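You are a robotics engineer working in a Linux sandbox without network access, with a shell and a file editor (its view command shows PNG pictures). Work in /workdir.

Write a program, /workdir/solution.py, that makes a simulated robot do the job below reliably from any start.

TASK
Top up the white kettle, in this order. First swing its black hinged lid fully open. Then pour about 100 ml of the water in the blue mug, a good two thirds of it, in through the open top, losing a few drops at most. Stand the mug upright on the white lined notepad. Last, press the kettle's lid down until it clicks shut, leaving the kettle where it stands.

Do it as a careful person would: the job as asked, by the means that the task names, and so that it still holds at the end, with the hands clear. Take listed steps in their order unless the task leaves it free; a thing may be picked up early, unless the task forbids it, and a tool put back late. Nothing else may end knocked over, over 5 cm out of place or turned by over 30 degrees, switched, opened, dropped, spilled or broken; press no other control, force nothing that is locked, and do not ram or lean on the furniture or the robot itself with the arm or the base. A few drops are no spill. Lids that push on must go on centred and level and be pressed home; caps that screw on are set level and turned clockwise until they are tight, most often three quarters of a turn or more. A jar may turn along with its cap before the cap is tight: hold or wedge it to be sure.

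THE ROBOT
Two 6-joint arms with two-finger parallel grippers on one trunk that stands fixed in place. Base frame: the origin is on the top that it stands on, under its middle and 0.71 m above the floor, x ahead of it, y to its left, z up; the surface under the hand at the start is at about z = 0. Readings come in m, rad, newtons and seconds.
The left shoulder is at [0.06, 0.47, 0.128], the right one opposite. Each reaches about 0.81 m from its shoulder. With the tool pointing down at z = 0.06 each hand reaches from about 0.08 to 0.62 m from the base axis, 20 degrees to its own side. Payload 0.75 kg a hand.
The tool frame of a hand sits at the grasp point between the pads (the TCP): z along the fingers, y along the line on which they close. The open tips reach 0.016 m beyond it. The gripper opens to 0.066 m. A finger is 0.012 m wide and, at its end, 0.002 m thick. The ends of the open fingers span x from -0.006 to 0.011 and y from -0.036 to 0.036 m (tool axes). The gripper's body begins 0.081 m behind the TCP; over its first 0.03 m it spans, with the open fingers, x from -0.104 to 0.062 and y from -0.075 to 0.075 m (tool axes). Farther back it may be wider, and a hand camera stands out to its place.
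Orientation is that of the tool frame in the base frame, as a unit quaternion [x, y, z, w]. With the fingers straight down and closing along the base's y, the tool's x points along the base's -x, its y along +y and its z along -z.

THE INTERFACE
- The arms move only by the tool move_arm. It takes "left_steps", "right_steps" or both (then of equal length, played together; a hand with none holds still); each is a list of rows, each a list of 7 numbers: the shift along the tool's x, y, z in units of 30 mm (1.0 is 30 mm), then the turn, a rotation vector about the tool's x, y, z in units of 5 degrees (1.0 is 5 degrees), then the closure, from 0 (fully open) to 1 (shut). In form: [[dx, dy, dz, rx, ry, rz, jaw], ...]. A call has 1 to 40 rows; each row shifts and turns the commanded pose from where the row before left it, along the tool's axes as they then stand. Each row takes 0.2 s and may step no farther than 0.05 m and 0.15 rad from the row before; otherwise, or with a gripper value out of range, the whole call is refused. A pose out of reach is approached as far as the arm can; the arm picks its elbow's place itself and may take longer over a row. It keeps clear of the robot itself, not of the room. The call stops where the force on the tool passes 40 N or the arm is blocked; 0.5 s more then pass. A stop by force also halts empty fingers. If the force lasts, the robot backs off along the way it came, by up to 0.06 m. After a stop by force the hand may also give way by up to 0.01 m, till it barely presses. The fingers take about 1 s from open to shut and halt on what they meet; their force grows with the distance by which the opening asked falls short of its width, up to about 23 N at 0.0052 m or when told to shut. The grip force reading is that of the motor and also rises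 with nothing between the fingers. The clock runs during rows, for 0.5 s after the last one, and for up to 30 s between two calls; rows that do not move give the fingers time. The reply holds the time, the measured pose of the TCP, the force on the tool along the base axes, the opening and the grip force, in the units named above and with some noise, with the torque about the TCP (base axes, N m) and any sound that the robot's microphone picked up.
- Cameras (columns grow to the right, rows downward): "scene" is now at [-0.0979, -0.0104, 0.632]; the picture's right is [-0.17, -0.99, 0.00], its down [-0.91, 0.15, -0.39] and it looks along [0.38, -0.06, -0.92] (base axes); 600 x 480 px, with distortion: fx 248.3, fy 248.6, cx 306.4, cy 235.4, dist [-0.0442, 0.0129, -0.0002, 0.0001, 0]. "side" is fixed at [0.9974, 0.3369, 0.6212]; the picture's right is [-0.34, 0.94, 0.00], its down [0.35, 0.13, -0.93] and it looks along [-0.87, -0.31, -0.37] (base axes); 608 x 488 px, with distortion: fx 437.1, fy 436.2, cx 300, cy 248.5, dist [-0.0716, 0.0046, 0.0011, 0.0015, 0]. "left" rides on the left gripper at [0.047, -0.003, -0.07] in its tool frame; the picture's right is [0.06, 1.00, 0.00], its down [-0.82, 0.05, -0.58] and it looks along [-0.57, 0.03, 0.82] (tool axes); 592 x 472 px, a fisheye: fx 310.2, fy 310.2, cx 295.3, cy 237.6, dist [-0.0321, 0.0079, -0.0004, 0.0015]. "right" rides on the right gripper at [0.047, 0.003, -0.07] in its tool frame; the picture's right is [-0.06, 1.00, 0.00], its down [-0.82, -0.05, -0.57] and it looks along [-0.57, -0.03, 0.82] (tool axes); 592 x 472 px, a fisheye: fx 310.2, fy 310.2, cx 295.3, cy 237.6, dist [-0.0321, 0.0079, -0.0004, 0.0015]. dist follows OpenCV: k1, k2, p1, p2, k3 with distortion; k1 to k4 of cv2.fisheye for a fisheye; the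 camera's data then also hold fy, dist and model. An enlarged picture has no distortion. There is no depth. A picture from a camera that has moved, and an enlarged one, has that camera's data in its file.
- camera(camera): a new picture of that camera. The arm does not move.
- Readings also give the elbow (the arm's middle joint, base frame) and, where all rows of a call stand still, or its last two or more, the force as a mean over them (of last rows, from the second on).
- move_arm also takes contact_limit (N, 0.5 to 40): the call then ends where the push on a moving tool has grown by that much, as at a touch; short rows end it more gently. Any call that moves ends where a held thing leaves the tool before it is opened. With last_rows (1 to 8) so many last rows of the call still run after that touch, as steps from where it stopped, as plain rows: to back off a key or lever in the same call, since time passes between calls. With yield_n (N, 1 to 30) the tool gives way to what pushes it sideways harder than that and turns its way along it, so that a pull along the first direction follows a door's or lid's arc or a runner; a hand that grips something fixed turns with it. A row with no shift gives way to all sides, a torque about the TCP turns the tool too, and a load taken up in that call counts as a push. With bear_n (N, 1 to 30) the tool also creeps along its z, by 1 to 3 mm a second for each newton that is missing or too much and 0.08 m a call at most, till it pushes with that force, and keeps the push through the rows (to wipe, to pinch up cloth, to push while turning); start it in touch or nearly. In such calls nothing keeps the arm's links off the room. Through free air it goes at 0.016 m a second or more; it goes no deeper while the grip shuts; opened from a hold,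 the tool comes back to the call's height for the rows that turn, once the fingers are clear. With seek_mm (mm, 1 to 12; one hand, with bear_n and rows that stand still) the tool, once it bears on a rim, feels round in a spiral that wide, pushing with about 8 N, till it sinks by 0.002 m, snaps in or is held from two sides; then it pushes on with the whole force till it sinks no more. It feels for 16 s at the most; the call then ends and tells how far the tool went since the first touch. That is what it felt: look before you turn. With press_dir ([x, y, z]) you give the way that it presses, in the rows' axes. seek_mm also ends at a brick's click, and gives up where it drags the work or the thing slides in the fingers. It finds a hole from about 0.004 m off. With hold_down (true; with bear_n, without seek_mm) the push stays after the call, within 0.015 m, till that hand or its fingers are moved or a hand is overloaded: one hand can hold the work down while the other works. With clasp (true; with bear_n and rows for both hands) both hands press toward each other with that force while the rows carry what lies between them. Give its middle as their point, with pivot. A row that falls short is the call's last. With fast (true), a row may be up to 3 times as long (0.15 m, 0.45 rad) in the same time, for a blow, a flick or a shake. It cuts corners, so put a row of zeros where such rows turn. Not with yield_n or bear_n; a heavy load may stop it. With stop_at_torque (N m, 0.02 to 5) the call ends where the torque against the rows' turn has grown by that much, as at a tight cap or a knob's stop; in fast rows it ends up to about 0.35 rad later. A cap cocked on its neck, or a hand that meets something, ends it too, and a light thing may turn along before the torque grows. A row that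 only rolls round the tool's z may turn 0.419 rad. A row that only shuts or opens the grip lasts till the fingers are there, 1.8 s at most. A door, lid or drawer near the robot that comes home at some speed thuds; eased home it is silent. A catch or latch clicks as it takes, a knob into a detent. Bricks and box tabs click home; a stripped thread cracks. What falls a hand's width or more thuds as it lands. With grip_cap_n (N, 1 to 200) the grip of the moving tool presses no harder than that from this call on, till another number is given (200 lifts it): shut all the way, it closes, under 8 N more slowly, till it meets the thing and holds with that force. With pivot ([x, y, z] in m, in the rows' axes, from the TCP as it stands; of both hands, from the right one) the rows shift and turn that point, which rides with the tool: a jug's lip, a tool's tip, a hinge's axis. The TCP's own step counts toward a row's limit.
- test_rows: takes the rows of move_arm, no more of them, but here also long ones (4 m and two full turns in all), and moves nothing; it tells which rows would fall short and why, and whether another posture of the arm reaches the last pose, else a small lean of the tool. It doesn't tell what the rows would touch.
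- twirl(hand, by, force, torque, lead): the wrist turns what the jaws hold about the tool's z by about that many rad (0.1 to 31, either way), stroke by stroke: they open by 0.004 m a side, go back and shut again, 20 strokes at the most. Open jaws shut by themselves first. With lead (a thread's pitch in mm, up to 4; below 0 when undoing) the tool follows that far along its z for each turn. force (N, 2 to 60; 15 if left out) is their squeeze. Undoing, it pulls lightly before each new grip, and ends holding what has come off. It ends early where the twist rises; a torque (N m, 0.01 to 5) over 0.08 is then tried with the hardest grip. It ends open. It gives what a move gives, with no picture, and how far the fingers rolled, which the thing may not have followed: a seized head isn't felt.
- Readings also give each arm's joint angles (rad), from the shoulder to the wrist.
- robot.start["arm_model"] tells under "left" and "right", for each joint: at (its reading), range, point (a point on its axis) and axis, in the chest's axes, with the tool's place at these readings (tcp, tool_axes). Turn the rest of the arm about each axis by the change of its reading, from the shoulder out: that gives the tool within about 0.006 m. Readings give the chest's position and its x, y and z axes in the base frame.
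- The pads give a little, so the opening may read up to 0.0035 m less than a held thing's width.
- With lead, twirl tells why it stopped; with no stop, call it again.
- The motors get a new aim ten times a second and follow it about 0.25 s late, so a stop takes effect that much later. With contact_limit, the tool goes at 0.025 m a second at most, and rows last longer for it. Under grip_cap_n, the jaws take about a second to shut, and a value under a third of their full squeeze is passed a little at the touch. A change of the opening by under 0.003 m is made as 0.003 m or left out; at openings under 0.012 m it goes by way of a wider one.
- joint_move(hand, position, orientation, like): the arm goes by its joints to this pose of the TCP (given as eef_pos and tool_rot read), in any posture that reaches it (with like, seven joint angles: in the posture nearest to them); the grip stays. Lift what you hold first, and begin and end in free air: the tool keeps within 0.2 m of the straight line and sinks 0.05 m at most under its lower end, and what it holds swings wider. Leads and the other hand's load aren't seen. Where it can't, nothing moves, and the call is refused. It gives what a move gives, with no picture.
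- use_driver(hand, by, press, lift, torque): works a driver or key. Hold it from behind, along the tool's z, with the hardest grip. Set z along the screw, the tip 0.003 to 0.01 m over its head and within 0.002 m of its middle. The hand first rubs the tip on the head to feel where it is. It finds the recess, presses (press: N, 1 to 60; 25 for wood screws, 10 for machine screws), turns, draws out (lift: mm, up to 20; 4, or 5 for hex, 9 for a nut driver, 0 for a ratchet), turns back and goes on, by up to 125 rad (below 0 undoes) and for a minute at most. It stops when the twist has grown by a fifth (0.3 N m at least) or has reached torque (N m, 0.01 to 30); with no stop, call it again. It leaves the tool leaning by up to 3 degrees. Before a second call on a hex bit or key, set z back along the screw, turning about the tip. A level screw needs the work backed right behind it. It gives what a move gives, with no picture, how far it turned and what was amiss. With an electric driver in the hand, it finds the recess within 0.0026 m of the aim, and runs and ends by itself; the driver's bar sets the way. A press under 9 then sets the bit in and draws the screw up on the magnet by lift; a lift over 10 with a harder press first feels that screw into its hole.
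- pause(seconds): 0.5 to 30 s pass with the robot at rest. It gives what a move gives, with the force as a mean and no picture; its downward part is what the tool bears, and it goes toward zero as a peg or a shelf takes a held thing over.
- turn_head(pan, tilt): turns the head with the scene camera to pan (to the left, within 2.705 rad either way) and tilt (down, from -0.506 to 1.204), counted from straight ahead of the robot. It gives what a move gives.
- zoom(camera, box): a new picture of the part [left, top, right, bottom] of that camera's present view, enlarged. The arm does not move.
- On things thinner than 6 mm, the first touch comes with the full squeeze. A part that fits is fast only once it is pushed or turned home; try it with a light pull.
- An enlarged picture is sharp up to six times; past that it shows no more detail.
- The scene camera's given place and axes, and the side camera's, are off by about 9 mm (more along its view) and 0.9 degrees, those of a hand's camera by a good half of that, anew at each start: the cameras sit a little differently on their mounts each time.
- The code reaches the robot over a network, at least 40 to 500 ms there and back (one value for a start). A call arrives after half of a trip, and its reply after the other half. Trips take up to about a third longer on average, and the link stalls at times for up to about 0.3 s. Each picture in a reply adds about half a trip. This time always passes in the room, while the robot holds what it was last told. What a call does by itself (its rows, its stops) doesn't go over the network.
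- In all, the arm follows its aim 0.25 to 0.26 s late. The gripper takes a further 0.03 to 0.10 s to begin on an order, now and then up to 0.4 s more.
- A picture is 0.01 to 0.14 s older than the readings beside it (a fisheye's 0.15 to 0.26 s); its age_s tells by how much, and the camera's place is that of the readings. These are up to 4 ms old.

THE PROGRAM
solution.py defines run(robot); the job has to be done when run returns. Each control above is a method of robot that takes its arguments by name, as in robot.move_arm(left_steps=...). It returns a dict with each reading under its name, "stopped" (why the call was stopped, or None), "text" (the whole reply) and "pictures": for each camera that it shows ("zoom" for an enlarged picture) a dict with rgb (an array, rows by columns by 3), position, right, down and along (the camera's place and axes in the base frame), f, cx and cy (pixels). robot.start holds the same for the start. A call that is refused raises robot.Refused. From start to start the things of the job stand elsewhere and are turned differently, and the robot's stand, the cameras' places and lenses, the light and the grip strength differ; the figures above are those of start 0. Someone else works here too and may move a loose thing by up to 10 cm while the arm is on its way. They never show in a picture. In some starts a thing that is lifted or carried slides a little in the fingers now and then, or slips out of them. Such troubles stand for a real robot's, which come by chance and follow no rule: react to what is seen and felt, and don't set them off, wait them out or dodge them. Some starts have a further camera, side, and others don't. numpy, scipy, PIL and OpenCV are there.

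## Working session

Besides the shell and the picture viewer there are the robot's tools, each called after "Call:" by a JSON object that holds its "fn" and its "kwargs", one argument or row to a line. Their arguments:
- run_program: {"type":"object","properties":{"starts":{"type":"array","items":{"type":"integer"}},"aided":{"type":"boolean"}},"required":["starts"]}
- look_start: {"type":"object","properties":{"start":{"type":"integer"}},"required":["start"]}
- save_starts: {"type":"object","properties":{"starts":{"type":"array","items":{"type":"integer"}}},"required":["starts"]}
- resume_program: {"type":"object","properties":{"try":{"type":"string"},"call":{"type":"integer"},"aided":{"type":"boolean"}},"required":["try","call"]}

Start 0 reads:
clock: 0.0
left_eef_pos: [0.3007, 0.4698, 0.3253]
left_tool_rot: [0.0, 1.0, 0.001, -0.004]
left_contact_force: [0.3, 0.9, -1.1]
left_wrist_torque: [0.0, 0.02, 0.01]
left_finger_gap: 0.0661
left_grasp_force: 0.1
left_joint angles: [0.002, -0.335, 0.0, 1.587, -0.002, 1.899, 0.002]
left_elbow: [0.0182, 0.4699, 0.4311]
right_eef_pos: [0.3001, -0.4703, 0.3261]
right_tool_rot: [-0.001, 1.0, -0.001, -0.003]
right_contact_force: [0.6, 0.2, 0.5]
right_wrist_torque: [0.03, -0.02, 0.02]
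right_finger_gap: 0.0661
right_grasp_force: 0.0
right_joint angles: [0.002, -0.337, 0.0, 1.585, -0.002, 1.901, -0.003]
right_elbow: [0.017, -0.4699, 0.4311]
chest position: [-0.0001, -0.0001, 0.128]
chest axes: [[1.0, 0.0, 0.0], [0.0, 1.0, 0.0], [0.0, 0.0, 1.0]]
head pan, tilt: [-0.168, 1.173]
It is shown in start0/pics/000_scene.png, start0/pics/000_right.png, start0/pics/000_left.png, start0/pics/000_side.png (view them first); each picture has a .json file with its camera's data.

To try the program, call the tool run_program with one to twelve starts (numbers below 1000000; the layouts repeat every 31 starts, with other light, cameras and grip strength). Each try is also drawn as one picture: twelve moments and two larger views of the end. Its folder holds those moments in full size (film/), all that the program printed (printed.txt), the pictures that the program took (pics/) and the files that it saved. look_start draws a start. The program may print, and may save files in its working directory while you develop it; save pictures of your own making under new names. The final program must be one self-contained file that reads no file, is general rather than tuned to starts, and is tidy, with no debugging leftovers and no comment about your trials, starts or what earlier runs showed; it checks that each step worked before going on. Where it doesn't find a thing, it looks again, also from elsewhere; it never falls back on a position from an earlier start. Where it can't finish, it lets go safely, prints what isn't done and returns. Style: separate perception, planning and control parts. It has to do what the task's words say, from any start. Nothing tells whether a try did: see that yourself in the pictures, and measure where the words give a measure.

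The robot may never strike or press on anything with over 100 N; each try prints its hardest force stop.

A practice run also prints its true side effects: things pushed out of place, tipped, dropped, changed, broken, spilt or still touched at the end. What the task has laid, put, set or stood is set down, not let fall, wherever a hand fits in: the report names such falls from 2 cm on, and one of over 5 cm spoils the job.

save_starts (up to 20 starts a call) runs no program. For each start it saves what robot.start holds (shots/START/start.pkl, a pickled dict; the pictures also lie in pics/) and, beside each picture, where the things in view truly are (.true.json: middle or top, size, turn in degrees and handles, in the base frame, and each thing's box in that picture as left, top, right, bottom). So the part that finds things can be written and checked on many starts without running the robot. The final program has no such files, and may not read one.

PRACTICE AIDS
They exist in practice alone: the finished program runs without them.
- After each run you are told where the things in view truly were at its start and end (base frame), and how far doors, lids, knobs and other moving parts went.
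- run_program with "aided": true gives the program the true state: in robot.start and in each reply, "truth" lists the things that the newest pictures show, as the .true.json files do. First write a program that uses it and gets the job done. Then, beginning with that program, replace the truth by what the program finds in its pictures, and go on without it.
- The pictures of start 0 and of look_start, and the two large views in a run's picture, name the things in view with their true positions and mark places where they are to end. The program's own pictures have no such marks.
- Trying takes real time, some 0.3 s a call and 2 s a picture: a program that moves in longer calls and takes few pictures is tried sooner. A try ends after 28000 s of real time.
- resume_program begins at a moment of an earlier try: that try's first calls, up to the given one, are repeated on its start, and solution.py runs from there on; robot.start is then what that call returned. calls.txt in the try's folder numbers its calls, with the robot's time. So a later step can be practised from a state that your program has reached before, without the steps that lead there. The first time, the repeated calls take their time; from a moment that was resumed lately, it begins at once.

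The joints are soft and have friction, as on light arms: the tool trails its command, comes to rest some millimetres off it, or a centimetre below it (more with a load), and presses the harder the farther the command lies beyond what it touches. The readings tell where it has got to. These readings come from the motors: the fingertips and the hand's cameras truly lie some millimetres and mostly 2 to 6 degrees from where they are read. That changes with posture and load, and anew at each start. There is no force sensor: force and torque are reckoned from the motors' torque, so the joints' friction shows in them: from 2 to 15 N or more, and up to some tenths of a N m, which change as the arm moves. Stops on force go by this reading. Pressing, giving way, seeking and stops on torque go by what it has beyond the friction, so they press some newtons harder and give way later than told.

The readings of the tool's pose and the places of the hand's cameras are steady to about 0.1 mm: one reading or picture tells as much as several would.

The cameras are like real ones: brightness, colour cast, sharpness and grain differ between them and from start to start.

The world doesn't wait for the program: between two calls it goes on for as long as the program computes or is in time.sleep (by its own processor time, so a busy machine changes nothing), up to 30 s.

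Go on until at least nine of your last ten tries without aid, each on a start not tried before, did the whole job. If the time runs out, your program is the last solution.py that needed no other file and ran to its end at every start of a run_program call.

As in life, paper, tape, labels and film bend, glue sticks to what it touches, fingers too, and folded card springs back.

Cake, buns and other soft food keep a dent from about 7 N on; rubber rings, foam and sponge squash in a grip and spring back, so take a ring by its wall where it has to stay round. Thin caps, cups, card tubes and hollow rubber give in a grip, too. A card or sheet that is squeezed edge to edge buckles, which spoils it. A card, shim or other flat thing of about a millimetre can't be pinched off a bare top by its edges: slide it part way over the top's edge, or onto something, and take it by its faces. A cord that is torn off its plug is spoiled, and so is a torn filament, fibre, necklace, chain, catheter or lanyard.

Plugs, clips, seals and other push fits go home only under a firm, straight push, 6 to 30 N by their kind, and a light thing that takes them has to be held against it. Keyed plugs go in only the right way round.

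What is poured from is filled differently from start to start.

```bash
cd /workdir; ls -laR . | head -60; cat start0/pics/*.json; nproc; free -g; python3 -c "import cv2, numpy, scipy; print(cv2.__version__, numpy.__version__, scipy.__version__)"
```

```text
.:
total 16
drwxr-xr-x  4 agent agent 4096 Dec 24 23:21 .
drwxr-xr-x 22 root  root  4096 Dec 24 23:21 ..
drwxr-xr-x  2 agent agent 4096 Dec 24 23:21 pics
drwxr-xr-x  3 agent agent 4096 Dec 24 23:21 start0

./pics:
total 8
drwxr-xr-x 2 agent agent 4096 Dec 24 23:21 .
drwxr-xr-x 4 agent agent 4096 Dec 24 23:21 ..

./start0:
total 12
drwxr-xr-x 3 agent agent 4096 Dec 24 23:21 .
drwxr-xr-x 4 agent agent 4096 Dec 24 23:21 ..
drwxr-xr-x 2 agent agent 4096 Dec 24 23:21 pics

./start0/pics:
total 1572
drwxr-xr-x 2 agent agent   4096 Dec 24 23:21 .
drwxr-xr-x 3 agent agent   4096 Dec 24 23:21 ..
-rw-r--r-- 1 agent agent    274 Jan  1  1970 000_left.json
-rw-r--r-- 1 agent agent 323448 Jan  1  1970 000_left.png
-rw-r--r-- 1 agent agent    278 Jan  1  1970 000_right.json
-rw-r--r-- 1 agent agent 355723 Jan  1  1970 000_right.png
-rw-r--r-- 1 agent agent    279 Jan  1  1970 000_scene.json
-rw-r--r-- 1 agent agent 468199 Jan  1  1970 000_scene.png
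-rw-r--r-- 1 agent agent    275 Jan  1  1970 000_side.json
-rw-r--r-- 1 agent agent 431235 Jan  1  1970 000_side.png
{"position": [0.2536, 0.4674, 0.3948], "right": [-0.0588, 0.9983, 0.0028], "down": [0.8212, 0.0468, 0.5687], "along": [0.5675, 0.0358, -0.8226], "f": 310.2, "cx": 295.3, "cy": 237.6, "fy": 310.2, "dist": [-0.0321, 0.0079, -0.0004, 0.0015], "model": "fisheye", "age_s": 0.26}{"position": [0.2533, -0.4675, 0.3965], "right": [0.0588, 0.9982, -0.0019], "down": [0.8207, -0.0473, 0.5693], "along": [0.5682, -0.0351, -0.8221], "f": 310.2, "cx": 295.3, "cy": 237.6, "fy": 310.2, "dist": [-0.0321, 0.0079, -0.0004, 0.0015], "model": "fisheye", "age_s": 0.189}{"position": [-0.0979, -0.0104, 0.632], "right": [-0.1663, -0.9861, 0.0], "down": [-0.9087, 0.1533, -0.3882], "along": [0.3828, -0.0646, -0.9216], "f": 248.3, "cx": 306.4, "cy": 235.4, "fy": 248.6, "dist": [-0.0442, 0.0129, -0.0002, 0.0001, 0], "model": "radial", "age_s": 0.033}{"position": [0.9974, 0.3369, 0.6212], "right": [-0.3385, 0.941, 0.0], "down": [0.3522, 0.1267, -0.9273], "along": [-0.8726, -0.3139, -0.3743], "f": 437.1, "cx": 300.0, "cy": 248.5, "fy": 436.2, "dist": [-0.0716, 0.0046, 0.0011, 0.0015, 0], "model": "radial", "age_s": 0.023}2
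               total        used        free      shared  buff/cache   available
Mem:               3           0           3           0           0           3
Swap:              0           0           0
4.12.0 2.3.5 1.16.1
```

View /workdir/start0/pics/000_scene.png

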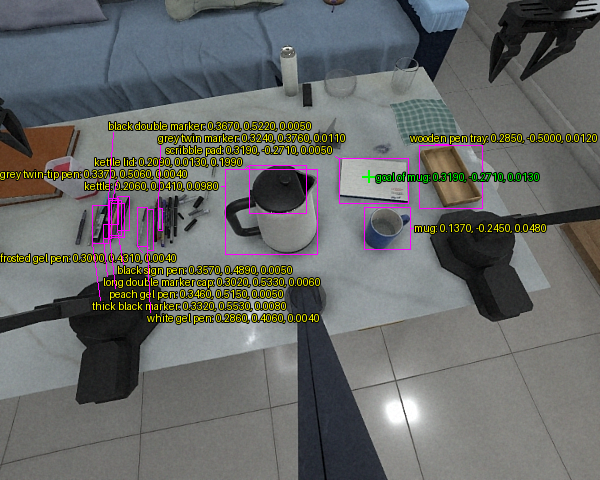

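View /workdir/start0/pics/000_side.png

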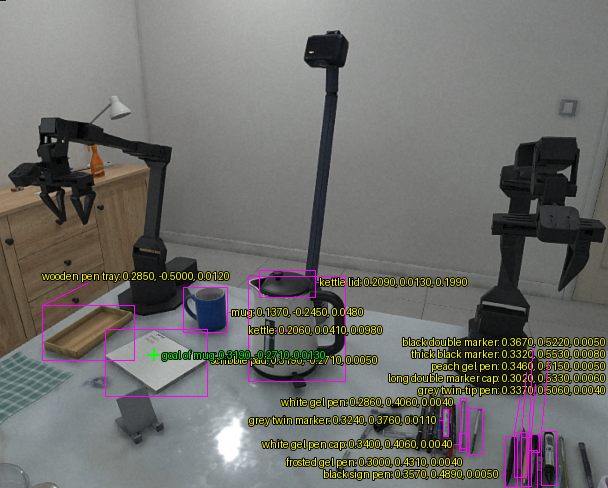

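View /workdir/start0/pics/000_left.png

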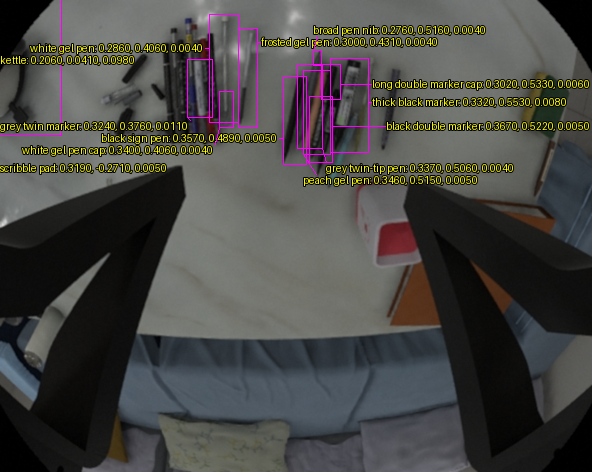

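View /workdir/start0/pics/000_right.png

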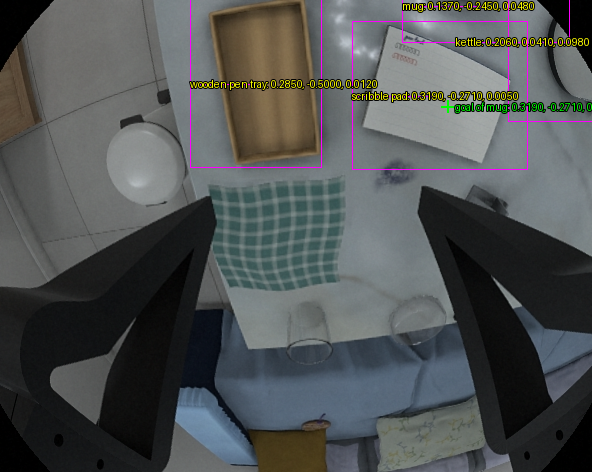

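Call:
{"fn": "save_starts", "kwargs": {
  "starts": [0,1,2,3,4,5,6,7,8,9,10,11,12,13,14,15,16,17,18,19]
}}

```text
shots/0: start.pkl, pics/000_scene.true.json, pics/000_right.true.json, pics/000_left.true.json, pics/000_side.true.json
shots/1: start.pkl, pics/000_scene.true.json, pics/000_right.true.json, pics/000_left.true.json, pics/000_side.true.json
shots/2: start.pkl, pics/000_scene.true.json, pics/000_right.true.json, pics/000_left.true.json, pics/000_side.true.json
start 3: the simulator could not run this start; take another
shots/4: start.pkl, pics/000_scene.true.json, pics/000_right.true.json, pics/000_left.true.json, pics/000_side.true.json
shots/5: start.pkl, pics/000_scene.true.json, pics/000_right.true.json, pics/000_left.true.json, pics/000_side.true.json
shots/6: start.pkl, pics/000_scene.true.json, pics/000_right.true.json, pics/000_left.true.json, pics/000_side.true.json
shots/7: start.pkl, pics/000_scene.true.json, pics/000_right.true.json, pics/000_left.true.json, pics/000_side.true.json
start 8: the simulator could not run this start; take another
shots/9: start.pkl, pics/000_scene.true.json, pics/000_right.true.json, pics/000_left.true.json, pics/000_side.true.json
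shots/10: start.pkl, pics/000_scene.true.json, pics/000_right.true.json, pics/000_left.true.json, pics/000_side.true.json
shots/11: start.pkl, pics/000_scene.true.json, pics/000_right.true.json, pics/000_left.true.json, pics/000_side.true.json
shots/12: start.pkl, pics/000_scene.true.json, pics/000_right.true.json, pics/000_left.true.json, pics/000_side.true.json
shots/13: start.pkl, pics/000_scene.true.json, pics/000_right.true.json, pics/000_left.true.json, pics/000_side.true.json
shots/14: start.pkl, pics/000_scene.true.json, pics/000_right.true.json, pics/000_left.true.json, pics/000_side.true.json
shots/15: start.pkl, pics/000_scene.true.json, pics/000_right.true.json, pics/000_left.true.json, pics/000_side.true.json
shots/16: start.pkl, pics/000_scene.true.json, pics/000_right.true.json, pics/000_left.true.json, pics/000_side.true.json
shots/17: start.pkl, pics/000_scene.true.json, pics/000_right.true.json, pics/000_left.true.json, pics/000_side.true.json
shots/18: start.pkl, pics/000_scene.true.json, pics/000_right.true.json, pics/000_left.true.json, pics/000_side.true.json
shots/19: start.pkl, pics/000_scene.true.json, pics/000_right.true.json, pics/000_left.true.json, pics/000_side.true.json
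```

Call:
{"fn": "save_starts", "kwargs": {
  "starts": [20,21,22,23,24,25,26,27,28,29,30,31,32,33,34,39]
}}

```text
shots/20: start.pkl, pics/000_scene.true.json, pics/000_right.true.json, pics/000_left.true.json, pics/000_side.true.json
shots/21: start.pkl, pics/000_scene.true.json, pics/000_right.true.json, pics/000_left.true.json, pics/000_side.true.json
shots/22: start.pkl, pics/000_scene.true.json, pics/000_right.true.json, pics/000_left.true.json, pics/000_side.true.json
shots/23: start.pkl, pics/000_scene.true.json, pics/000_right.true.json, pics/000_left.true.json, pics/000_side.true.json
shots/24: start.pkl, pics/000_scene.true.json, pics/000_right.true.json, pics/000_left.true.json, pics/000_side.true.json
shots/25: start.pkl, pics/000_scene.true.json, pics/000_right.true.json, pics/000_left.true.json, pics/000_side.true.json
shots/26: start.pkl, pics/000_scene.true.json, pics/000_right.true.json, pics/000_left.true.json, pics/000_side.true.json
shots/27: start.pkl, pics/000_scene.true.json, pics/000_right.true.json, pics/000_left.true.json, pics/000_side.true.json
shots/28: start.pkl, pics/000_scene.true.json, pics/000_right.true.json, pics/000_left.true.json, pics/000_side.true.json
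start 29: the simulator could not run this start; take another
shots/30: start.pkl, pics/000_scene.true.json, pics/000_right.true.json, pics/000_left.true.json, pics/000_side.true.json
shots/31: start.pkl, pics/000_scene.true.json, pics/000_right.true.json, pics/000_left.true.json, pics/000_side.true.json
shots/32: start.pkl, pics/000_scene.true.json, pics/000_right.true.json, pics/000_left.true.json, pics/000_side.true.json
shots/33: start.pkl, pics/000_scene.true.json, pics/000_right.true.json, pics/000_left.true.json, pics/000_side.true.json
start 34: the simulator could not run this start; take another
start 39: the simulator could not run this start; take another
```

```bash
cd /workdir; ls -R shots/0; cat shots/0/pics/000_scene.true.json; echo; python3 -c "
import pickle
s=pickle.load(open('shots/0/start.pkl','rb'))
for k,v in s.items():
    if k=='pictures':
        for c,p in v.items(): print(c,{a:(b if a!='rgb' else b.shape) for a,b in p.items()})
    else: print(k,':',v)
"
```

```text
shots/0:
pics
start.pkl

shots/0/pics:
000_left.json
000_left.png
000_left.true.json
000_right.json
000_right.png
000_right.true.json
000_scene.json
000_scene.png
000_scene.true.json
000_side.json
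000_side.png
000_side.true.json
{"time_s": 0.0, "things": [{"name": "kettle lid", "centre": [0.209, 0.013, 0.199], "handles": [[0.212, -0.003, 0.222]], "moves": "turns", "axis": [-0.99, -0.12, 0.0], "pivot": [0.202, 0.071, 0.199], "now": -0.0, "shut_open": [0.0, 82.0], "box": [249, 165, 306, 213]}, {"name": "mug", "centre": [0.137, -0.245, 0.048], "size": [0.116, 0.078, 0.095], "yaw": -81.0, "tilt": 0, "foot_top_z": [0.0, 0.095], "handles": [[0.146, -0.298, 0.056]], "box": [364, 207, 410, 249]}, {"name": "kettle", "centre": [0.206, 0.041, 0.098], "size": [0.219, 0.156, 0.196], "yaw": 97.0, "tilt": 0, "foot_top_z": [0.0, 0.196], "handles": [[0.195, 0.134, 0.113]], "box": [225, 169, 317, 254]}, {"name": "scribble pad", "centre": [0.319, -0.271, 0.005], "size": [0.2, 0.14, 0.01], "yaw": 72.0, "tilt": 0, "foot_top_z": [0.0, 0.01], "box": [339, 158, 408, 203]}, {"name": "wooden pen tray", "centre": [0.285, -0.5, 0.012], "size": [0.2, 0.11, 0.024], "yaw": 0.0, "tilt": 0, "foot_top_z": [0.0, 0.024], "box": [419, 145, 482, 208]}, {"name": "frosted gel pen", "centre": [0.3, 0.431, 0.004], "size": [0.008, 0.008, 0.127], "yaw": -97.0, "tilt": 90, "foot_top_z": [0.0, 0.009], "box": [137, 207, 147, 246]}, {"name": "grey twin-tip pen", "centre": [0.337, 0.506, 0.004], "size": [0.009, 0.009, 0.112], "yaw": -100.0, "tilt": 90, "foot_top_z": [0.0, 0.009], "box": [111, 203, 124, 237]}, {"name": "black sign pen", "centre": [0.357, 0.489, 0.005], "size": [0.01, 0.01, 0.12], "yaw": -99.0, "tilt": 90, "foot_top_z": [0.0, 0.01], "box": [117, 196, 129, 230]}, {"name": "broad pen nib", "centre": [0.276, 0.516, 0.004], "moves": "turns", "axis": [-0.99, 0.17, 0.0], "pivot": [0.281, 0.515, 0.004], "now": 0.0, "shut_open": [0.0, 2.0]}, {"name": "long double marker cap", "centre": [0.302, 0.533, 0.006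], "size": [0.011, 0.012, 0.042], "yaw": 81.0, "tilt": 90, "foot_top_z": [0.0, 0.012], "box": [103, 224, 111, 238]}, {"name": "peach gel pen", "centre": [0.346, 0.515, 0.005], "size": [0.009, 0.009, 0.118], "yaw": -99.0, "tilt": 90, "foot_top_z": [0.0, 0.009], "box": [109, 200, 121, 235]}, {"name": "thick black marker", "centre": [0.332, 0.553, 0.008], "size": [0.016, 0.016, 0.122], "yaw": -97.0, "tilt": 90, "foot_top_z": [0.0, 0.016], "box": [92, 205, 108, 243]}, {"name": "white gel pen", "centre": [0.286, 0.406, 0.004], "size": [0.008, 0.008, 0.135], "yaw": -90.0, "tilt": 90, "foot_top_z": [0.0, 0.009], "box": [147, 209, 153, 250]}, {"name": "grey twin marker", "centre": [0.324, 0.376, 0.011], "size": [0.009, 0.009, 0.101], "yaw": -88.0, "tilt": 90, "foot_top_z": [0.006, 0.016], "box": [158, 208, 162, 230]}, {"name": "black double marker", "centre": [0.367, 0.522, 0.005], "size": [0.01, 0.01, 0.09], "yaw": -99.0, "tilt": 90, "foot_top_z": [0.0, 0.01], "box": [108, 198, 118, 224]}, {"name": "white gel pen cap", "centre": [0.34, 0.406, 0.004], "size": [0.011, 0.009, 0.044], "yaw": -90.0, "tilt": 90, "foot_top_z": [0.0, 0.009]}]}
stopped : None
text : clock: 0.0
left_eef_pos: [0.3007, 0.4698, 0.3253]
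left_tool_rot: [0.0, 1.0, 0.001, -0.004]
left_contact_force: [0.3, 0.9, -1.1]
left_wrist_torque: [0.0, 0.02, 0.01]
left_finger_gap: 0.0661
left_grasp_force: 0.1
left_joint angles: [0.002, -0.335, 0.0, 1.587, -0.002, 1.899, 0.002]
left_elbow: [0.0182, 0.4699, 0.4311]
right_eef_pos: [0.3001, -0.4703, 0.3261]
right_tool_rot: [-0.001, 1.0, -0.001, -0.003]
right_contact_force: [0.6, 0.2, 0.5]
right_wrist_torque: [0.03, -0.02, 0.02]
right_finger_gap: 0.0661
right_grasp_force: 0.0
right_joint angles: [0.002, -0.337, 0.0, 1.585, -0.002, 1.901, -0.003]
right_elbow: [0.017, -0.4699, 0.4311]
chest position: [-0.0001, -0.0001, 0.128]
chest axes: [[1.0, 0.0, 0.0], [0.0, 1.0, 0.0], [0.0, 0.0, 1.0]]
head pan, tilt: [-0.168, 1.173]
clock : 0.0
left_eef_pos : [0.3007, 0.4698, 0.3253]
left_tool_rot : [0.0, 1.0, 0.001, -0.004]
left_contact_force : [0.3, 0.9, -1.1]
left_wrist_torque : [0.0, 0.02, 0.01]
left_finger_gap : 0.0661
left_grasp_force : 0.1
left_joint angles : [0.002, -0.335, 0.0, 1.587, -0.002, 1.899, 0.002]
left_elbow : [0.0182, 0.4699, 0.4311]
right_eef_pos : [0.3001, -0.4703, 0.3261]
right_tool_rot : [-0.001, 1.0, -0.001, -0.003]
right_contact_force : [0.6, 0.2, 0.5]
right_wrist_torque : [0.03, -0.02, 0.02]
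right_finger_gap : 0.0661
right_grasp_force : 0.0
right_joint angles : [0.002, -0.337, 0.0, 1.585, -0.002, 1.901, -0.003]
right_elbow : [0.017, -0.4699, 0.4311]
chest position : [-0.0001, -0.0001, 0.128]
chest axes : [[1.0, 0.0, 0.0], [0.0, 1.0, 0.0], [0.0, 0.0, 1.0]]
head pan, tilt : [-0.168, 1.173]
scene {'position': array([-0.0979, -0.0104,  0.632 ]), 'right': array([-0.1663, -0.9861,  0.    ]), 'down': array([-0.9087,  0.1533, -0.3882]), 'along': array([ 0.3828, -0.0646, -0.9216]), 'f': 248.3, 'cx': 306.4, 'cy': 235.4, 'fy': 248.6, 'dist': array([-0.0442,  0.0129, -0.0002,  0.0001,  0.    ]), 'model': 'radial', 'age_s': 0.033, 'rgb': (480, 600, 3)}
right {'position': array([ 0.2533, -0.4675,  0.3965]), 'right': array([ 0.0588,  0.9982, -0.0019]), 'down': array([ 0.8207, -0.0473,  0.5693]), 'along': array([ 0.5682, -0.0351, -0.8221]), 'f': 310.2, 'cx': 295.3, 'cy': 237.6, 'fy': 310.2, 'dist': array([-0.0321,  0.0079, -0.0004,  0.0015]), 'model': 'fisheye', 'age_s': 0.189, 'rgb': (472, 592, 3)}
left {'position': array([0.2536, 0.4674, 0.3948]), 'right': array([-0.0588,  0.9983,  0.0028]), 'down': array([0.8212, 0.0468, 0.5687]), 'along': array([ 0.5675,  0.0358, -0.8226]), 'f': 310.2, 'cx': 295.3, 'cy': 237.6, 'fy': 310.2, 'dist': array([-0.0321,  0.0079, -0.0004,  0.0015]), 'model': 'fisheye', 'age_s': 0.26, 'rgb': (472, 592, 3)}
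side {'position': array([0.9974, 0.3369, 0.6212]), 'right': array([-0.3385,  0.941 ,  0.    ]), 'down': array([ 0.3522,  0.1267, -0.9273]), 'along': array([-0.8726, -0.3139, -0.3743]), 'f': 437.1, 'cx': 300.0, 'cy': 248.5, 'fy': 436.2, 'dist': array([-0.0716,  0.0046,  0.0011,  0.0015,  0.    ]), 'model': 'radial', 'age_s': 0.023, 'rgb': (488, 608, 3)}
arm_model : {'left': {'at': [0.00244, -0.33528, 0.0, 1.58668, -0.00192, 1.89909, 0.00122], 'range': [[-3.05433, 3.05433], [-1.81514, 1.22173], [0.0, 0.0], [0.03491, 3.10669], [-3.05433, 3.05433], [-1.8326, 2.19911], [-3.05433, 3.05433]], 'point': [[0.06, 0.47, -0.048], [0.06, 0.47, 0.0], [0.06, 0.47, 0.0], [0.0175, 0.4701, 0.3029], [0.2074, 0.4696, 0.3657], [0.3023, 0.4694, 0.3971], [0.3014, 0.4696, 0.2924]], 'axis': [[0.0, 0.0, -1.0], [0.0025, 1.0, 0.0], [0.0, 0.0, 0.0], [0.0025, 1.0, 0.0], [-0.9494, 0.0024, -0.314], [0.0019, 1.0, 0.0018], [0.0089, -0.0018, 1.0]], 'slides': [False, False, False, False, False, False, False], 'tcp': [0.3006, 0.4698, 0.1974], 'tool_axes': [[-1.0, -0.0001, 0.0081], [-0.0001, 1.0, 0.0019], [-0.0081, 0.0018, -1.0]]}, 'right': {'at': [0.00105, -0.33632, 0.0, 1.58546, -0.00227, 1.90049, -0.00279], 'range': [[-3.05433, 3.05433], [-1.81514, 1.22173], [0.0, 0.0], [0.03491, 3.10669], [-3.05433, 3.05433], [-1.8326, 2.19911], [-3.05433, 3.05433]], 'point': [[0.06, -0.47, -0.048], [0.06, -0.47, 0.0], [0.06, -0.47, 0.0], [0.0172, -0.47, 0.3029], [0.2069, -0.4698, 0.3661], [0.3018, -0.4697, 0.3978], [0.301, -0.47, 0.293]], 'axis': [[0.0, 0.0, 1.0], [-0.0011, 1.0, 0.0], [0.0, 0.0, 0.0], [-0.0011, 1.0, 0.0], [0.9487, 0.001, 0.3162], [-0.0003, 1.0, -0.0022], [-0.008, -0.0022, -1.0]], 'slides': [False, False, False, False, False, False, False], 'tcp': [0.3003, -0.4702, 0.198], 'tool_axes': [[-1.0, -0.0023, 0.0072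], [-0.0023, 1.0, -0.0022], [-0.0072, -0.0022, -1.0]]}}
```

```bash
cd /workdir; cat > summ.py <<'E'
import json,glob,os,pickle
import numpy as np
for s in sorted(map(int,os.listdir('shots'))):
    T={}
    for f in glob.glob(f'shots/{s}/pics/*.true.json'):
        for t in json.load(open(f))['things']: T.setdefault(t['name'],t)
    st=pickle.load(open(f'shots/{s}/start.pkl','rb'))
    k=T['kettle'];l=T['kettle lid'];m=T['mug'];p=T.get('scribble pad')
    print(s,list(st['pictures']),st['head pan, tilt'],st['left_eef_pos'],st['right_eef_pos'])
    print('   K',k['centre'],k['size'],k['yaw'],k['handles'],'L',l['centre'],l['handles'],l['pivot'],l['axis'],l['shut_open'],l['now'])
    print('   M',m['centre'],m['size'],m['yaw'],m['handles'],'P',p['centre'],p['size'],p['yaw'])
E
python3 summ.py
```

```text
0 ['scene', 'right', 'left', 'side'] [-0.168, 1.173] [0.3007, 0.4698, 0.3253] [0.3001, -0.4703, 0.3261]
   K [0.206, 0.041, 0.098] [0.219, 0.156, 0.196] 97.0 [[0.195, 0.134, 0.113]] L [0.209, 0.013, 0.199] [[0.212, -0.003, 0.222]] [0.202, 0.071, 0.199] [-0.99, -0.12, 0.0] [0.0, 82.0] -0.0
   M [0.137, -0.245, 0.048] [0.116, 0.078, 0.095] -81.0 [[0.146, -0.298, 0.056]] P [0.319, -0.271, 0.005] [0.2, 0.14, 0.01] 72.0
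1 ['scene', 'right', 'left', 'side'] [-0.208, 0.979] [0.3003, 0.4696, 0.3262] [0.295, -0.2972, 0.4022]
   K [0.309, -0.008, 0.098] [0.219, 0.156, 0.196] -108.0 [[0.281, -0.097, 0.113]] L [0.318, 0.018, 0.199] [[0.323, 0.034, 0.222]] [0.3, -0.037, 0.199] [0.95, -0.3, 0.0] [0.0, 82.0] -0.0
   M [0.065, -0.261, 0.048] [0.116, 0.078, 0.095] 174.0 [[0.012, -0.256, 0.056]] P [0.256, -0.26, 0.005] [0.2, 0.14, 0.01] 163.0
2 ['scene', 'right', 'left', 'side'] [-0.3, 1.073] [0.3004, 0.4704, 0.3254] [0.3006, -0.4698, 0.3262]
   K [0.299, 0.046, 0.098] [0.219, 0.156, 0.196] -138.0 [[0.229, -0.017, 0.113]] L [0.32, 0.064, 0.199] [[0.332, 0.076, 0.222]] [0.276, 0.026, 0.199] [0.67, -0.74, 0.0] [0.0, 82.0] -0.0
   M [0.179, -0.322, 0.048] [0.116, 0.078, 0.095] -74.0 [[0.194, -0.374, 0.056]] P [0.362, -0.264, 0.005] [0.2, 0.14, 0.01] -61.0
4 ['scene', 'right', 'left', 'side'] [-0.387, 1.126] [0.3005, 0.4703, 0.3254] [0.3005, -0.4702, 0.3261]
   K [0.254, -0.002, 0.098] [0.219, 0.156, 0.196] -36.0 [[0.329, -0.057, 0.113]] L [0.231, 0.014, 0.199] [[0.218, 0.024, 0.222]] [0.278, -0.02, 0.199] [0.58, 0.81, 0.0] [0.0, 82.0] -0.0
   M [0.018, -0.126, 0.048] [0.116, 0.078, 0.095] 91.0 [[0.017, -0.073, 0.056]] P [0.225, -0.301, 0.005] [0.2, 0.14, 0.01] 5.0
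5 ['scene', 'right', 'left', 'side'] [-0.276, 1.087] [0.3002, 0.4702, 0.3262] [0.3006, -0.4699, 0.326]
   K [0.315, 0.042, 0.098] [0.219, 0.156, 0.196] 170.0 [[0.223, 0.059, 0.113]] L [0.343, 0.036, 0.199] [[0.359, 0.034, 0.222]] [0.286, 0.047, 0.199] [-0.18, -0.98, 0.0] [0.0, 82.0] -0.0
   M [0.005, -0.117, 0.048] [0.116, 0.078, 0.095] 160.0 [[-0.045, -0.099, 0.056]] P [0.217, -0.314, 0.005] [0.2, 0.14, 0.01] -14.0
6 ['scene', 'right', 'left', 'side'] [-0.075, 1.033] [0.3002, 0.4701, 0.3265] [0.3002, -0.47, 0.3262]
   K [0.444, -0.003, 0.098] [0.219, 0.156, 0.196] 39.0 [[0.517, 0.056, 0.113]] L [0.422, -0.02, 0.199] [[0.41, -0.031, 0.222]] [0.468, 0.016, 0.199] [-0.63, 0.78, 0.0] [0.0, 82.0] -0.0
   M [0.086, -0.187, 0.048] [0.116, 0.078, 0.095] -89.0 [[0.087, -0.24, 0.056]] P [0.351, -0.276, 0.005] [0.2, 0.14, 0.01] 116.0
7 ['scene', 'right', 'left', 'side'] [-0.072, 1.028] [0.3004, 0.4704, 0.3261] [0.3004, -0.4699, 0.3264]
   K [0.286, 0.027, 0.098] [0.219, 0.156, 0.196] 72.0 [[0.315, 0.116, 0.113]] L [0.277, 0.0, 0.199] [[0.272, -0.015, 0.222]] [0.295, 0.055, 0.199] [-0.95, 0.31, 0.0] [0.0, 82.0] -0.0
   M [0.032, -0.201, 0.048] [0.116, 0.078, 0.095] 47.0 [[0.069, -0.162, 0.056]] P [0.273, -0.331, 0.005] [0.2, 0.14, 0.01] 158.0
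9 ['scene', 'right', 'left', 'side'] [-0.335, 0.99] [0.3002, 0.4699, 0.3264] [0.3002, -0.4701, 0.3262]
   K [0.453, 0.012, 0.098] [0.219, 0.156, 0.196] -72.0 [[0.482, -0.077, 0.113]] L [0.445, 0.039, 0.199] [[0.439, 0.054, 0.222]] [0.462, -0.016, 0.199] [0.95, 0.31, 0.0] [0.0, 82.0] -0.0
   M [0.107, -0.168, 0.048] [0.116, 0.078, 0.095] 157.0 [[0.057, -0.147, 0.056]] P [0.329, -0.28, 0.005] [0.2, 0.14, 0.01] 42.0
10 ['scene', 'right', 'left', 'side'] [-0.501, 1.124] [0.3003, 0.4699, 0.3264] [0.2821, -0.3094, 0.4034]
   K [0.223, -0.15, 0.098] [0.219, 0.156, 0.196] -86.0 [[0.23, -0.244, 0.113]] L [0.222, -0.122, 0.199] [[0.22, -0.106, 0.222]] [0.225, -0.18, 0.199] [1.0, 0.07, 0.0] [0.0, 82.0] -0.0
   M [0.049, -0.269, 0.048] [0.116, 0.078, 0.095] 109.0 [[0.031, -0.219, 0.056]] P [0.349, -0.432, 0.005] [0.2, 0.14, 0.01] -91.0
11 ['scene', 'right', 'left', 'side'] [-0.342, 0.962] [0.3004, 0.4702, 0.3262] [0.2836, -0.3086, 0.4032]
   K [0.25, 0.009, 0.098] [0.219, 0.156, 0.196] 107.0 [[0.223, 0.099, 0.113]] L [0.257, -0.018, 0.199] [[0.263, -0.033, 0.222]] [0.241, 0.038, 0.199] [-0.96, -0.29, 0.0] [0.0, 82.0] -0.0
   M [0.085, -0.209, 0.048] [0.116, 0.078, 0.095] -66.0 [[0.107, -0.258, 0.056]] P [0.333, -0.326, 0.005] [0.2, 0.14, 0.01] 131.0
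12 ['scene', 'right', 'left', 'side'] [-0.445, 1.026] [0.3002, 0.4698, 0.3264] [0.2804, -0.3112, 0.403]
   K [0.251, -0.013, 0.098] [0.219, 0.156, 0.196] 11.0 [[0.343, 0.005, 0.113]] L [0.223, -0.018, 0.199] [[0.207, -0.021, 0.222]] [0.28, -0.007, 0.199] [-0.19, 0.98, 0.0] [0.0, 82.0] -0.0
   M [0.115, -0.199, 0.048] [0.116, 0.078, 0.095] -51.0 [[0.149, -0.24, 0.056]] P [0.496, -0.368, 0.005] [0.2, 0.14, 0.01] 2.0
13 ['scene', 'right', 'left', 'side'] [-0.136, 1.016] [0.3005, 0.47, 0.3262] [0.3005, -0.4699, 0.326]
   K [0.308, 0.011, 0.098] [0.219, 0.156, 0.196] -14.0 [[0.398, -0.011, 0.113]] L [0.28, 0.019, 0.199] [[0.265, 0.022, 0.222]] [0.337, 0.004, 0.199] [0.24, 0.97, 0.0] [0.0, 82.0] -0.0
   M [0.082, -0.212, 0.048] [0.116, 0.078, 0.095] -138.0 [[0.042, -0.248, 0.056]] P [0.285, -0.224, 0.005] [0.2, 0.14, 0.01] -89.0
14 ['scene', 'right', 'left', 'side'] [-0.255, 1.082] [0.3007, 0.4696, 0.3256] [0.3005, -0.4699, 0.3266]
   K [0.365, 0.065, 0.098] [0.219, 0.156, 0.196] -164.0 [[0.275, 0.04, 0.113]] L [0.392, 0.072, 0.199] [[0.407, 0.076, 0.222]] [0.336, 0.057, 0.199] [0.27, -0.96, 0.0] [0.0, 82.0] -0.0
   M [0.032, -0.156, 0.048] [0.116, 0.078, 0.095] 92.0 [[0.03, -0.103, 0.056]] P [0.243, -0.255, 0.005] [0.2, 0.14, 0.01] -72.0
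15 ['scene', 'right', 'left', 'side'] [0.101, 0.997] [0.3009, 0.4698, 0.3267] [0.3003, -0.4701, 0.3263]
   K [0.407, 0.07, 0.098] [0.219, 0.156, 0.196] -20.0 [[0.495, 0.039, 0.113]] L [0.38, 0.08, 0.199] [[0.365, 0.085, 0.222]] [0.435, 0.06, 0.199] [0.34, 0.94, 0.0] [0.0, 82.0] -0.0
   M [0.144, 0.015, 0.048] [0.116, 0.078, 0.095] 96.0 [[0.139, 0.068, 0.056]] P [0.39, -0.256, 0.005] [0.2, 0.14, 0.01] -1.0
16 ['scene', 'right', 'left', 'side'] [-0.15, 1.196] [0.3005, 0.4703, 0.3257] [0.3003, -0.4703, 0.3265]
   K [0.238, 0.102, 0.098] [0.219, 0.156, 0.196] -130.0 [[0.177, 0.031, 0.113]] L [0.256, 0.123, 0.199] [[0.266, 0.136, 0.222]] [0.218, 0.079, 0.199] [0.76, -0.65, 0.0] [0.0, 82.0] -0.0
   M [0.026, -0.14, 0.048] [0.116, 0.078, 0.095] 64.0 [[0.049, -0.092, 0.056]] P [0.33, -0.198, 0.005] [0.2, 0.14, 0.01] 134.0
17 ['scene', 'right', 'left', 'side'] [-0.295, 1.201] [0.3006, 0.4703, 0.326] [0.3003, -0.47, 0.3261]
   K [0.207, 0.116, 0.098] [0.219, 0.156, 0.196] 10.0 [[0.299, 0.132, 0.113]] L [0.179, 0.111, 0.199] [[0.163, 0.108, 0.222]] [0.237, 0.121, 0.199] [-0.18, 0.98, 0.0] [0.0, 82.0] -0.0
   M [0.008, -0.211, 0.048] [0.116, 0.078, 0.095] -153.0 [[-0.04, -0.235, 0.056]] P [0.202, -0.246, 0.005] [0.2, 0.14, 0.01] -172.0
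18 ['scene', 'right', 'left', 'side'] [-0.23, 1.1] [0.3002, 0.4698, 0.3267] [0.3006, -0.4703, 0.3265]
   K [0.294, -0.031, 0.098] [0.219, 0.156, 0.196] 89.0 [[0.296, 0.063, 0.113]] L [0.294, -0.059, 0.199] [[0.294, -0.075, 0.222]] [0.295, -0.001, 0.199] [-1.0, 0.01, 0.0] [0.0, 82.0] -0.0
   M [0.101, -0.148, 0.048] [0.116, 0.078, 0.095] -124.0 [[0.071, -0.192, 0.056]] P [0.367, -0.27, 0.005] [0.2, 0.14, 0.01] 169.0
19 ['scene', 'right', 'left', 'side'] [-0.131, 1.065] [0.3003, 0.4698, 0.3266] [0.3001, -0.4701, 0.326]
   K [0.337, 0.103, 0.098] [0.219, 0.156, 0.196] -113.0 [[0.3, 0.017, 0.113]] L [0.348, 0.129, 0.199] [[0.354, 0.144, 0.222]] [0.325, 0.075, 0.199] [0.92, -0.39, 0.0] [0.0, 82.0] -0.0
   M [0.115, -0.143, 0.048] [0.116, 0.078, 0.095] 166.0 [[0.063, -0.13, 0.056]] P [0.326, -0.241, 0.005] [0.2, 0.14, 0.01] -150.0
20 ['scene', 'right', 'left', 'side'] [-0.363, 0.902] [0.3003, 0.4706, 0.3259] [0.3004, -0.4699, 0.3262]
   K [0.318, 0.041, 0.098] [0.219, 0.156, 0.196] 80.0 [[0.334, 0.133, 0.113]] L [0.312, 0.013, 0.199] [[0.31, -0.003, 0.222]] [0.323, 0.071, 0.199] [-0.98, 0.18, 0.0] [0.0, 82.0] -0.0
   M [0.105, -0.226, 0.048] [0.116, 0.078, 0.095] -114.0 [[0.083, -0.275, 0.056]] P [0.319, -0.269, 0.005] [0.2, 0.14, 0.01] -118.0
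21 ['scene', 'right', 'left', 'side'] [-0.058, 1.012] [0.3, 0.47, 0.3261] [0.3004, -0.47, 0.3265]
   K [0.466, 0.13, 0.098] [0.219, 0.156, 0.196] -14.0 [[0.556, 0.108, 0.113]] L [0.438, 0.138, 0.199] [[0.423, 0.141, 0.222]] [0.495, 0.123, 0.199] [0.24, 0.97, 0.0] [0.0, 82.0] -0.0
   M [0.052, -0.106, 0.048] [0.116, 0.078, 0.095] 174.0 [[-0.001, -0.1, 0.056]] P [0.405, -0.2, 0.005] [0.2, 0.14, 0.01] 105.0
22 ['scene', 'right', 'left', 'side'] [-0.126, 0.976] [0.3007, 0.47, 0.3258] [0.2533, -0.3337, 0.4039]
   K [0.238, 0.008, 0.098] [0.219, 0.156, 0.196] 47.0 [[0.302, 0.076, 0.113]] L [0.219, -0.012, 0.199] [[0.208, -0.024, 0.222]] [0.259, 0.03, 0.199] [-0.73, 0.68, 0.0] [0.0, 82.0] -0.0
   M [0.068, -0.214, 0.048] [0.116, 0.078, 0.095] -46.0 [[0.105, -0.252, 0.056]] P [0.269, -0.346, 0.005] [0.2, 0.14, 0.01] -7.0
23 ['scene', 'right', 'left', 'side'] [-0.367, 1.058] [0.3008, 0.4697, 0.3259] [0.3007, -0.4703, 0.3265]
   K [0.257, 0.043, 0.098] [0.219, 0.156, 0.196] -10.0 [[0.349, 0.026, 0.113]] L [0.229, 0.049, 0.199] [[0.213, 0.051, 0.222]] [0.286, 0.038, 0.199] [0.18, 0.98, 0.0] [0.0, 82.0] -0.0
   M [0.052, -0.217, 0.048] [0.116, 0.078, 0.095] 105.0 [[0.039, -0.165, 0.056]] P [0.204, -0.175, 0.005] [0.2, 0.14, 0.01] -92.0
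24 ['scene', 'right', 'left', 'side'] [-0.145, 1.201] [0.3004, 0.4696, 0.3262] [0.3002, -0.47, 0.3264]
   K [0.234, 0.087, 0.098] [0.219, 0.156, 0.196] 94.0 [[0.228, 0.181, 0.113]] L [0.235, 0.059, 0.199] [[0.237, 0.043, 0.222]] [0.232, 0.117, 0.199] [-1.0, -0.06, 0.0] [0.0, 82.0] -0.0
   M [0.016, -0.202, 0.048] [0.116, 0.078, 0.095] -145.0 [[-0.027, -0.233, 0.056]] P [0.208, -0.222, 0.005] [0.2, 0.14, 0.01] 117.0
25 ['scene', 'right', 'left', 'side'] [-0.152, 1.021] [0.3005, 0.4705, 0.3257] [0.3002, -0.4704, 0.3262]
   K [0.235, 0.03, 0.098] [0.219, 0.156, 0.196] 112.0 [[0.201, 0.117, 0.113]] L [0.245, 0.004, 0.199] [[0.252, -0.011, 0.222]] [0.224, 0.058, 0.199] [-0.93, -0.37, 0.0] [0.0, 82.0] -0.0
   M [0.111, -0.225, 0.048] [0.116, 0.078, 0.095] -131.0 [[0.076, -0.265, 0.056]] P [0.339, -0.242, 0.005] [0.2, 0.14, 0.01] 74.0
26 ['scene', 'right', 'left', 'side'] [-0.082, 1.159] [0.3009, 0.4698, 0.3255] [0.3003, -0.4699, 0.3264]
   K [0.301, 0.075, 0.098] [0.219, 0.156, 0.196] -127.0 [[0.244, 0.001, 0.113]] L [0.318, 0.097, 0.199] [[0.328, 0.11, 0.222]] [0.283, 0.051, 0.199] [0.8, -0.61, 0.0] [0.0, 82.0] -0.0
   M [0.037, -0.104, 0.048] [0.116, 0.078, 0.095] -3.0 [[0.09, -0.107, 0.056]] P [0.339, -0.221, 0.005] [0.2, 0.14, 0.01] 124.0
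27 ['scene', 'right', 'left', 'side'] [-0.398, 1.098] [0.3006, 0.4701, 0.3264] [0.2766, -0.3145, 0.4035]
   K [0.215, -0.007, 0.098] [0.219, 0.156, 0.196] -159.0 [[0.128, -0.041, 0.113]] L [0.241, 0.003, 0.199] [[0.256, 0.01, 0.222]] [0.187, -0.018, 0.199] [0.37, -0.93, 0.0] [0.0, 82.0] -0.0
   M [-0.026, -0.178, 0.048] [0.116, 0.078, 0.095] -140.0 [[-0.067, -0.213, 0.056]] P [0.202, -0.262, 0.005] [0.2, 0.14, 0.01] 166.0
28 ['scene', 'right', 'left', 'side'] [-0.325, 1.145] [0.2999, 0.4698, 0.326] [0.3007, -0.4702, 0.3263]
   K [0.211, 0.083, 0.098] [0.219, 0.156, 0.196] -176.0 [[0.117, 0.076, 0.113]] L [0.239, 0.084, 0.199] [[0.255, 0.086, 0.222]] [0.181, 0.08, 0.199] [0.07, -1.0, 0.0] [0.0, 82.0] -0.0
   M [0.15, -0.154, 0.048] [0.116, 0.078, 0.095] 5.0 [[0.203, -0.15, 0.056]] P [0.416, -0.241, 0.005] [0.2, 0.14, 0.01] 114.0
30 ['scene', 'right', 'left', 'side'] [-0.408, 1.023] [0.3008, 0.4696, 0.3262] [0.3004, -0.4703, 0.3263]
   K [0.25, 0.013, 0.098] [0.219, 0.156, 0.196] 158.0 [[0.163, 0.048, 0.113]] L [0.276, 0.002, 0.199] [[0.291, -0.004, 0.222]] [0.222, 0.024, 0.199] [-0.37, -0.93, 0.0] [0.0, 82.0] -0.0
   M [0.041, -0.204, 0.048] [0.116, 0.078, 0.095] -11.0 [[0.093, -0.214, 0.056]] P [0.251, -0.254, 0.005] [0.2, 0.14, 0.01] -89.0
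31 ['scene', 'right', 'left', 'side'] [0.049, 1.056] [0.3003, 0.4695, 0.3257] [0.3002, -0.4702, 0.3264]
   K [0.206, 0.041, 0.098] [0.219, 0.156, 0.196] 97.0 [[0.195, 0.134, 0.113]] L [0.209, 0.013, 0.199] [[0.212, -0.003, 0.222]] [0.202, 0.071, 0.199] [-0.99, -0.12, 0.0] [0.0, 82.0] -0.0
   M [0.137, -0.245, 0.048] [0.116, 0.078, 0.095] -81.0 [[0.146, -0.298, 0.056]] P [0.319, -0.271, 0.005] [0.2, 0.14, 0.01] 72.0
32 ['scene', 'right', 'left', 'side'] [-0.422, 1.012] [0.3002, 0.4698, 0.3262] [0.3005, -0.47, 0.3261]
   K [0.309, -0.008, 0.098] [0.219, 0.156, 0.196] -108.0 [[0.281, -0.097, 0.113]] L [0.318, 0.019, 0.199] [[0.323, 0.034, 0.222]] [0.3, -0.037, 0.199] [0.95, -0.3, 0.0] [0.0, 82.0] -0.0
   M [0.065, -0.261, 0.048] [0.116, 0.078, 0.095] 174.0 [[0.012, -0.256, 0.056]] P [0.256, -0.26, 0.005] [0.2, 0.14, 0.01] 163.0
33 ['scene', 'right', 'left', 'side'] [-0.22, 1.075] [0.3003, 0.4702, 0.3256] [0.3005, -0.4698, 0.3262]
   K [0.299, 0.046, 0.098] [0.219, 0.156, 0.196] -138.0 [[0.229, -0.017, 0.113]] L [0.32, 0.064, 0.199] [[0.332, 0.076, 0.222]] [0.276, 0.026, 0.199] [0.67, -0.74, 0.0] [0.0, 82.0] -0.0
   M [0.179, -0.322, 0.048] [0.116, 0.078, 0.095] -74.0 [[0.194, -0.374, 0.056]] P [0.362, -0.264, 0.005] [0.2, 0.14, 0.01] -61.0
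```

```bash
cd /workdir; mkdir -p view; cat > mont.py <<'E'
import cv2,os,sys,numpy as np
ss=sorted(map(int,os.listdir('shots')))
for k in range(0,len(ss),9):
    ims=[]
    for s in ss[k:k+9]:
        im=cv2.imread(f'shots/{s}/pics/000_scene.png')
        im=cv2.resize(im,(600,480))[:400]
        cv2.putText(im,str(s),(5,25),0,0.9,(0,255,255),2)
        ims.append(im)
    while len(ims)<9: ims.append(np.zeros_like(ims[0]))
    cv2.imwrite(f'view/m{k//9}.png',np.vstack([np.hstack(ims[i:i+3]) for i in (0,3,6)]))
E
python3 mont.py; ls view
```

```text
m0.png
m1.png
m2.png
m3.png
```

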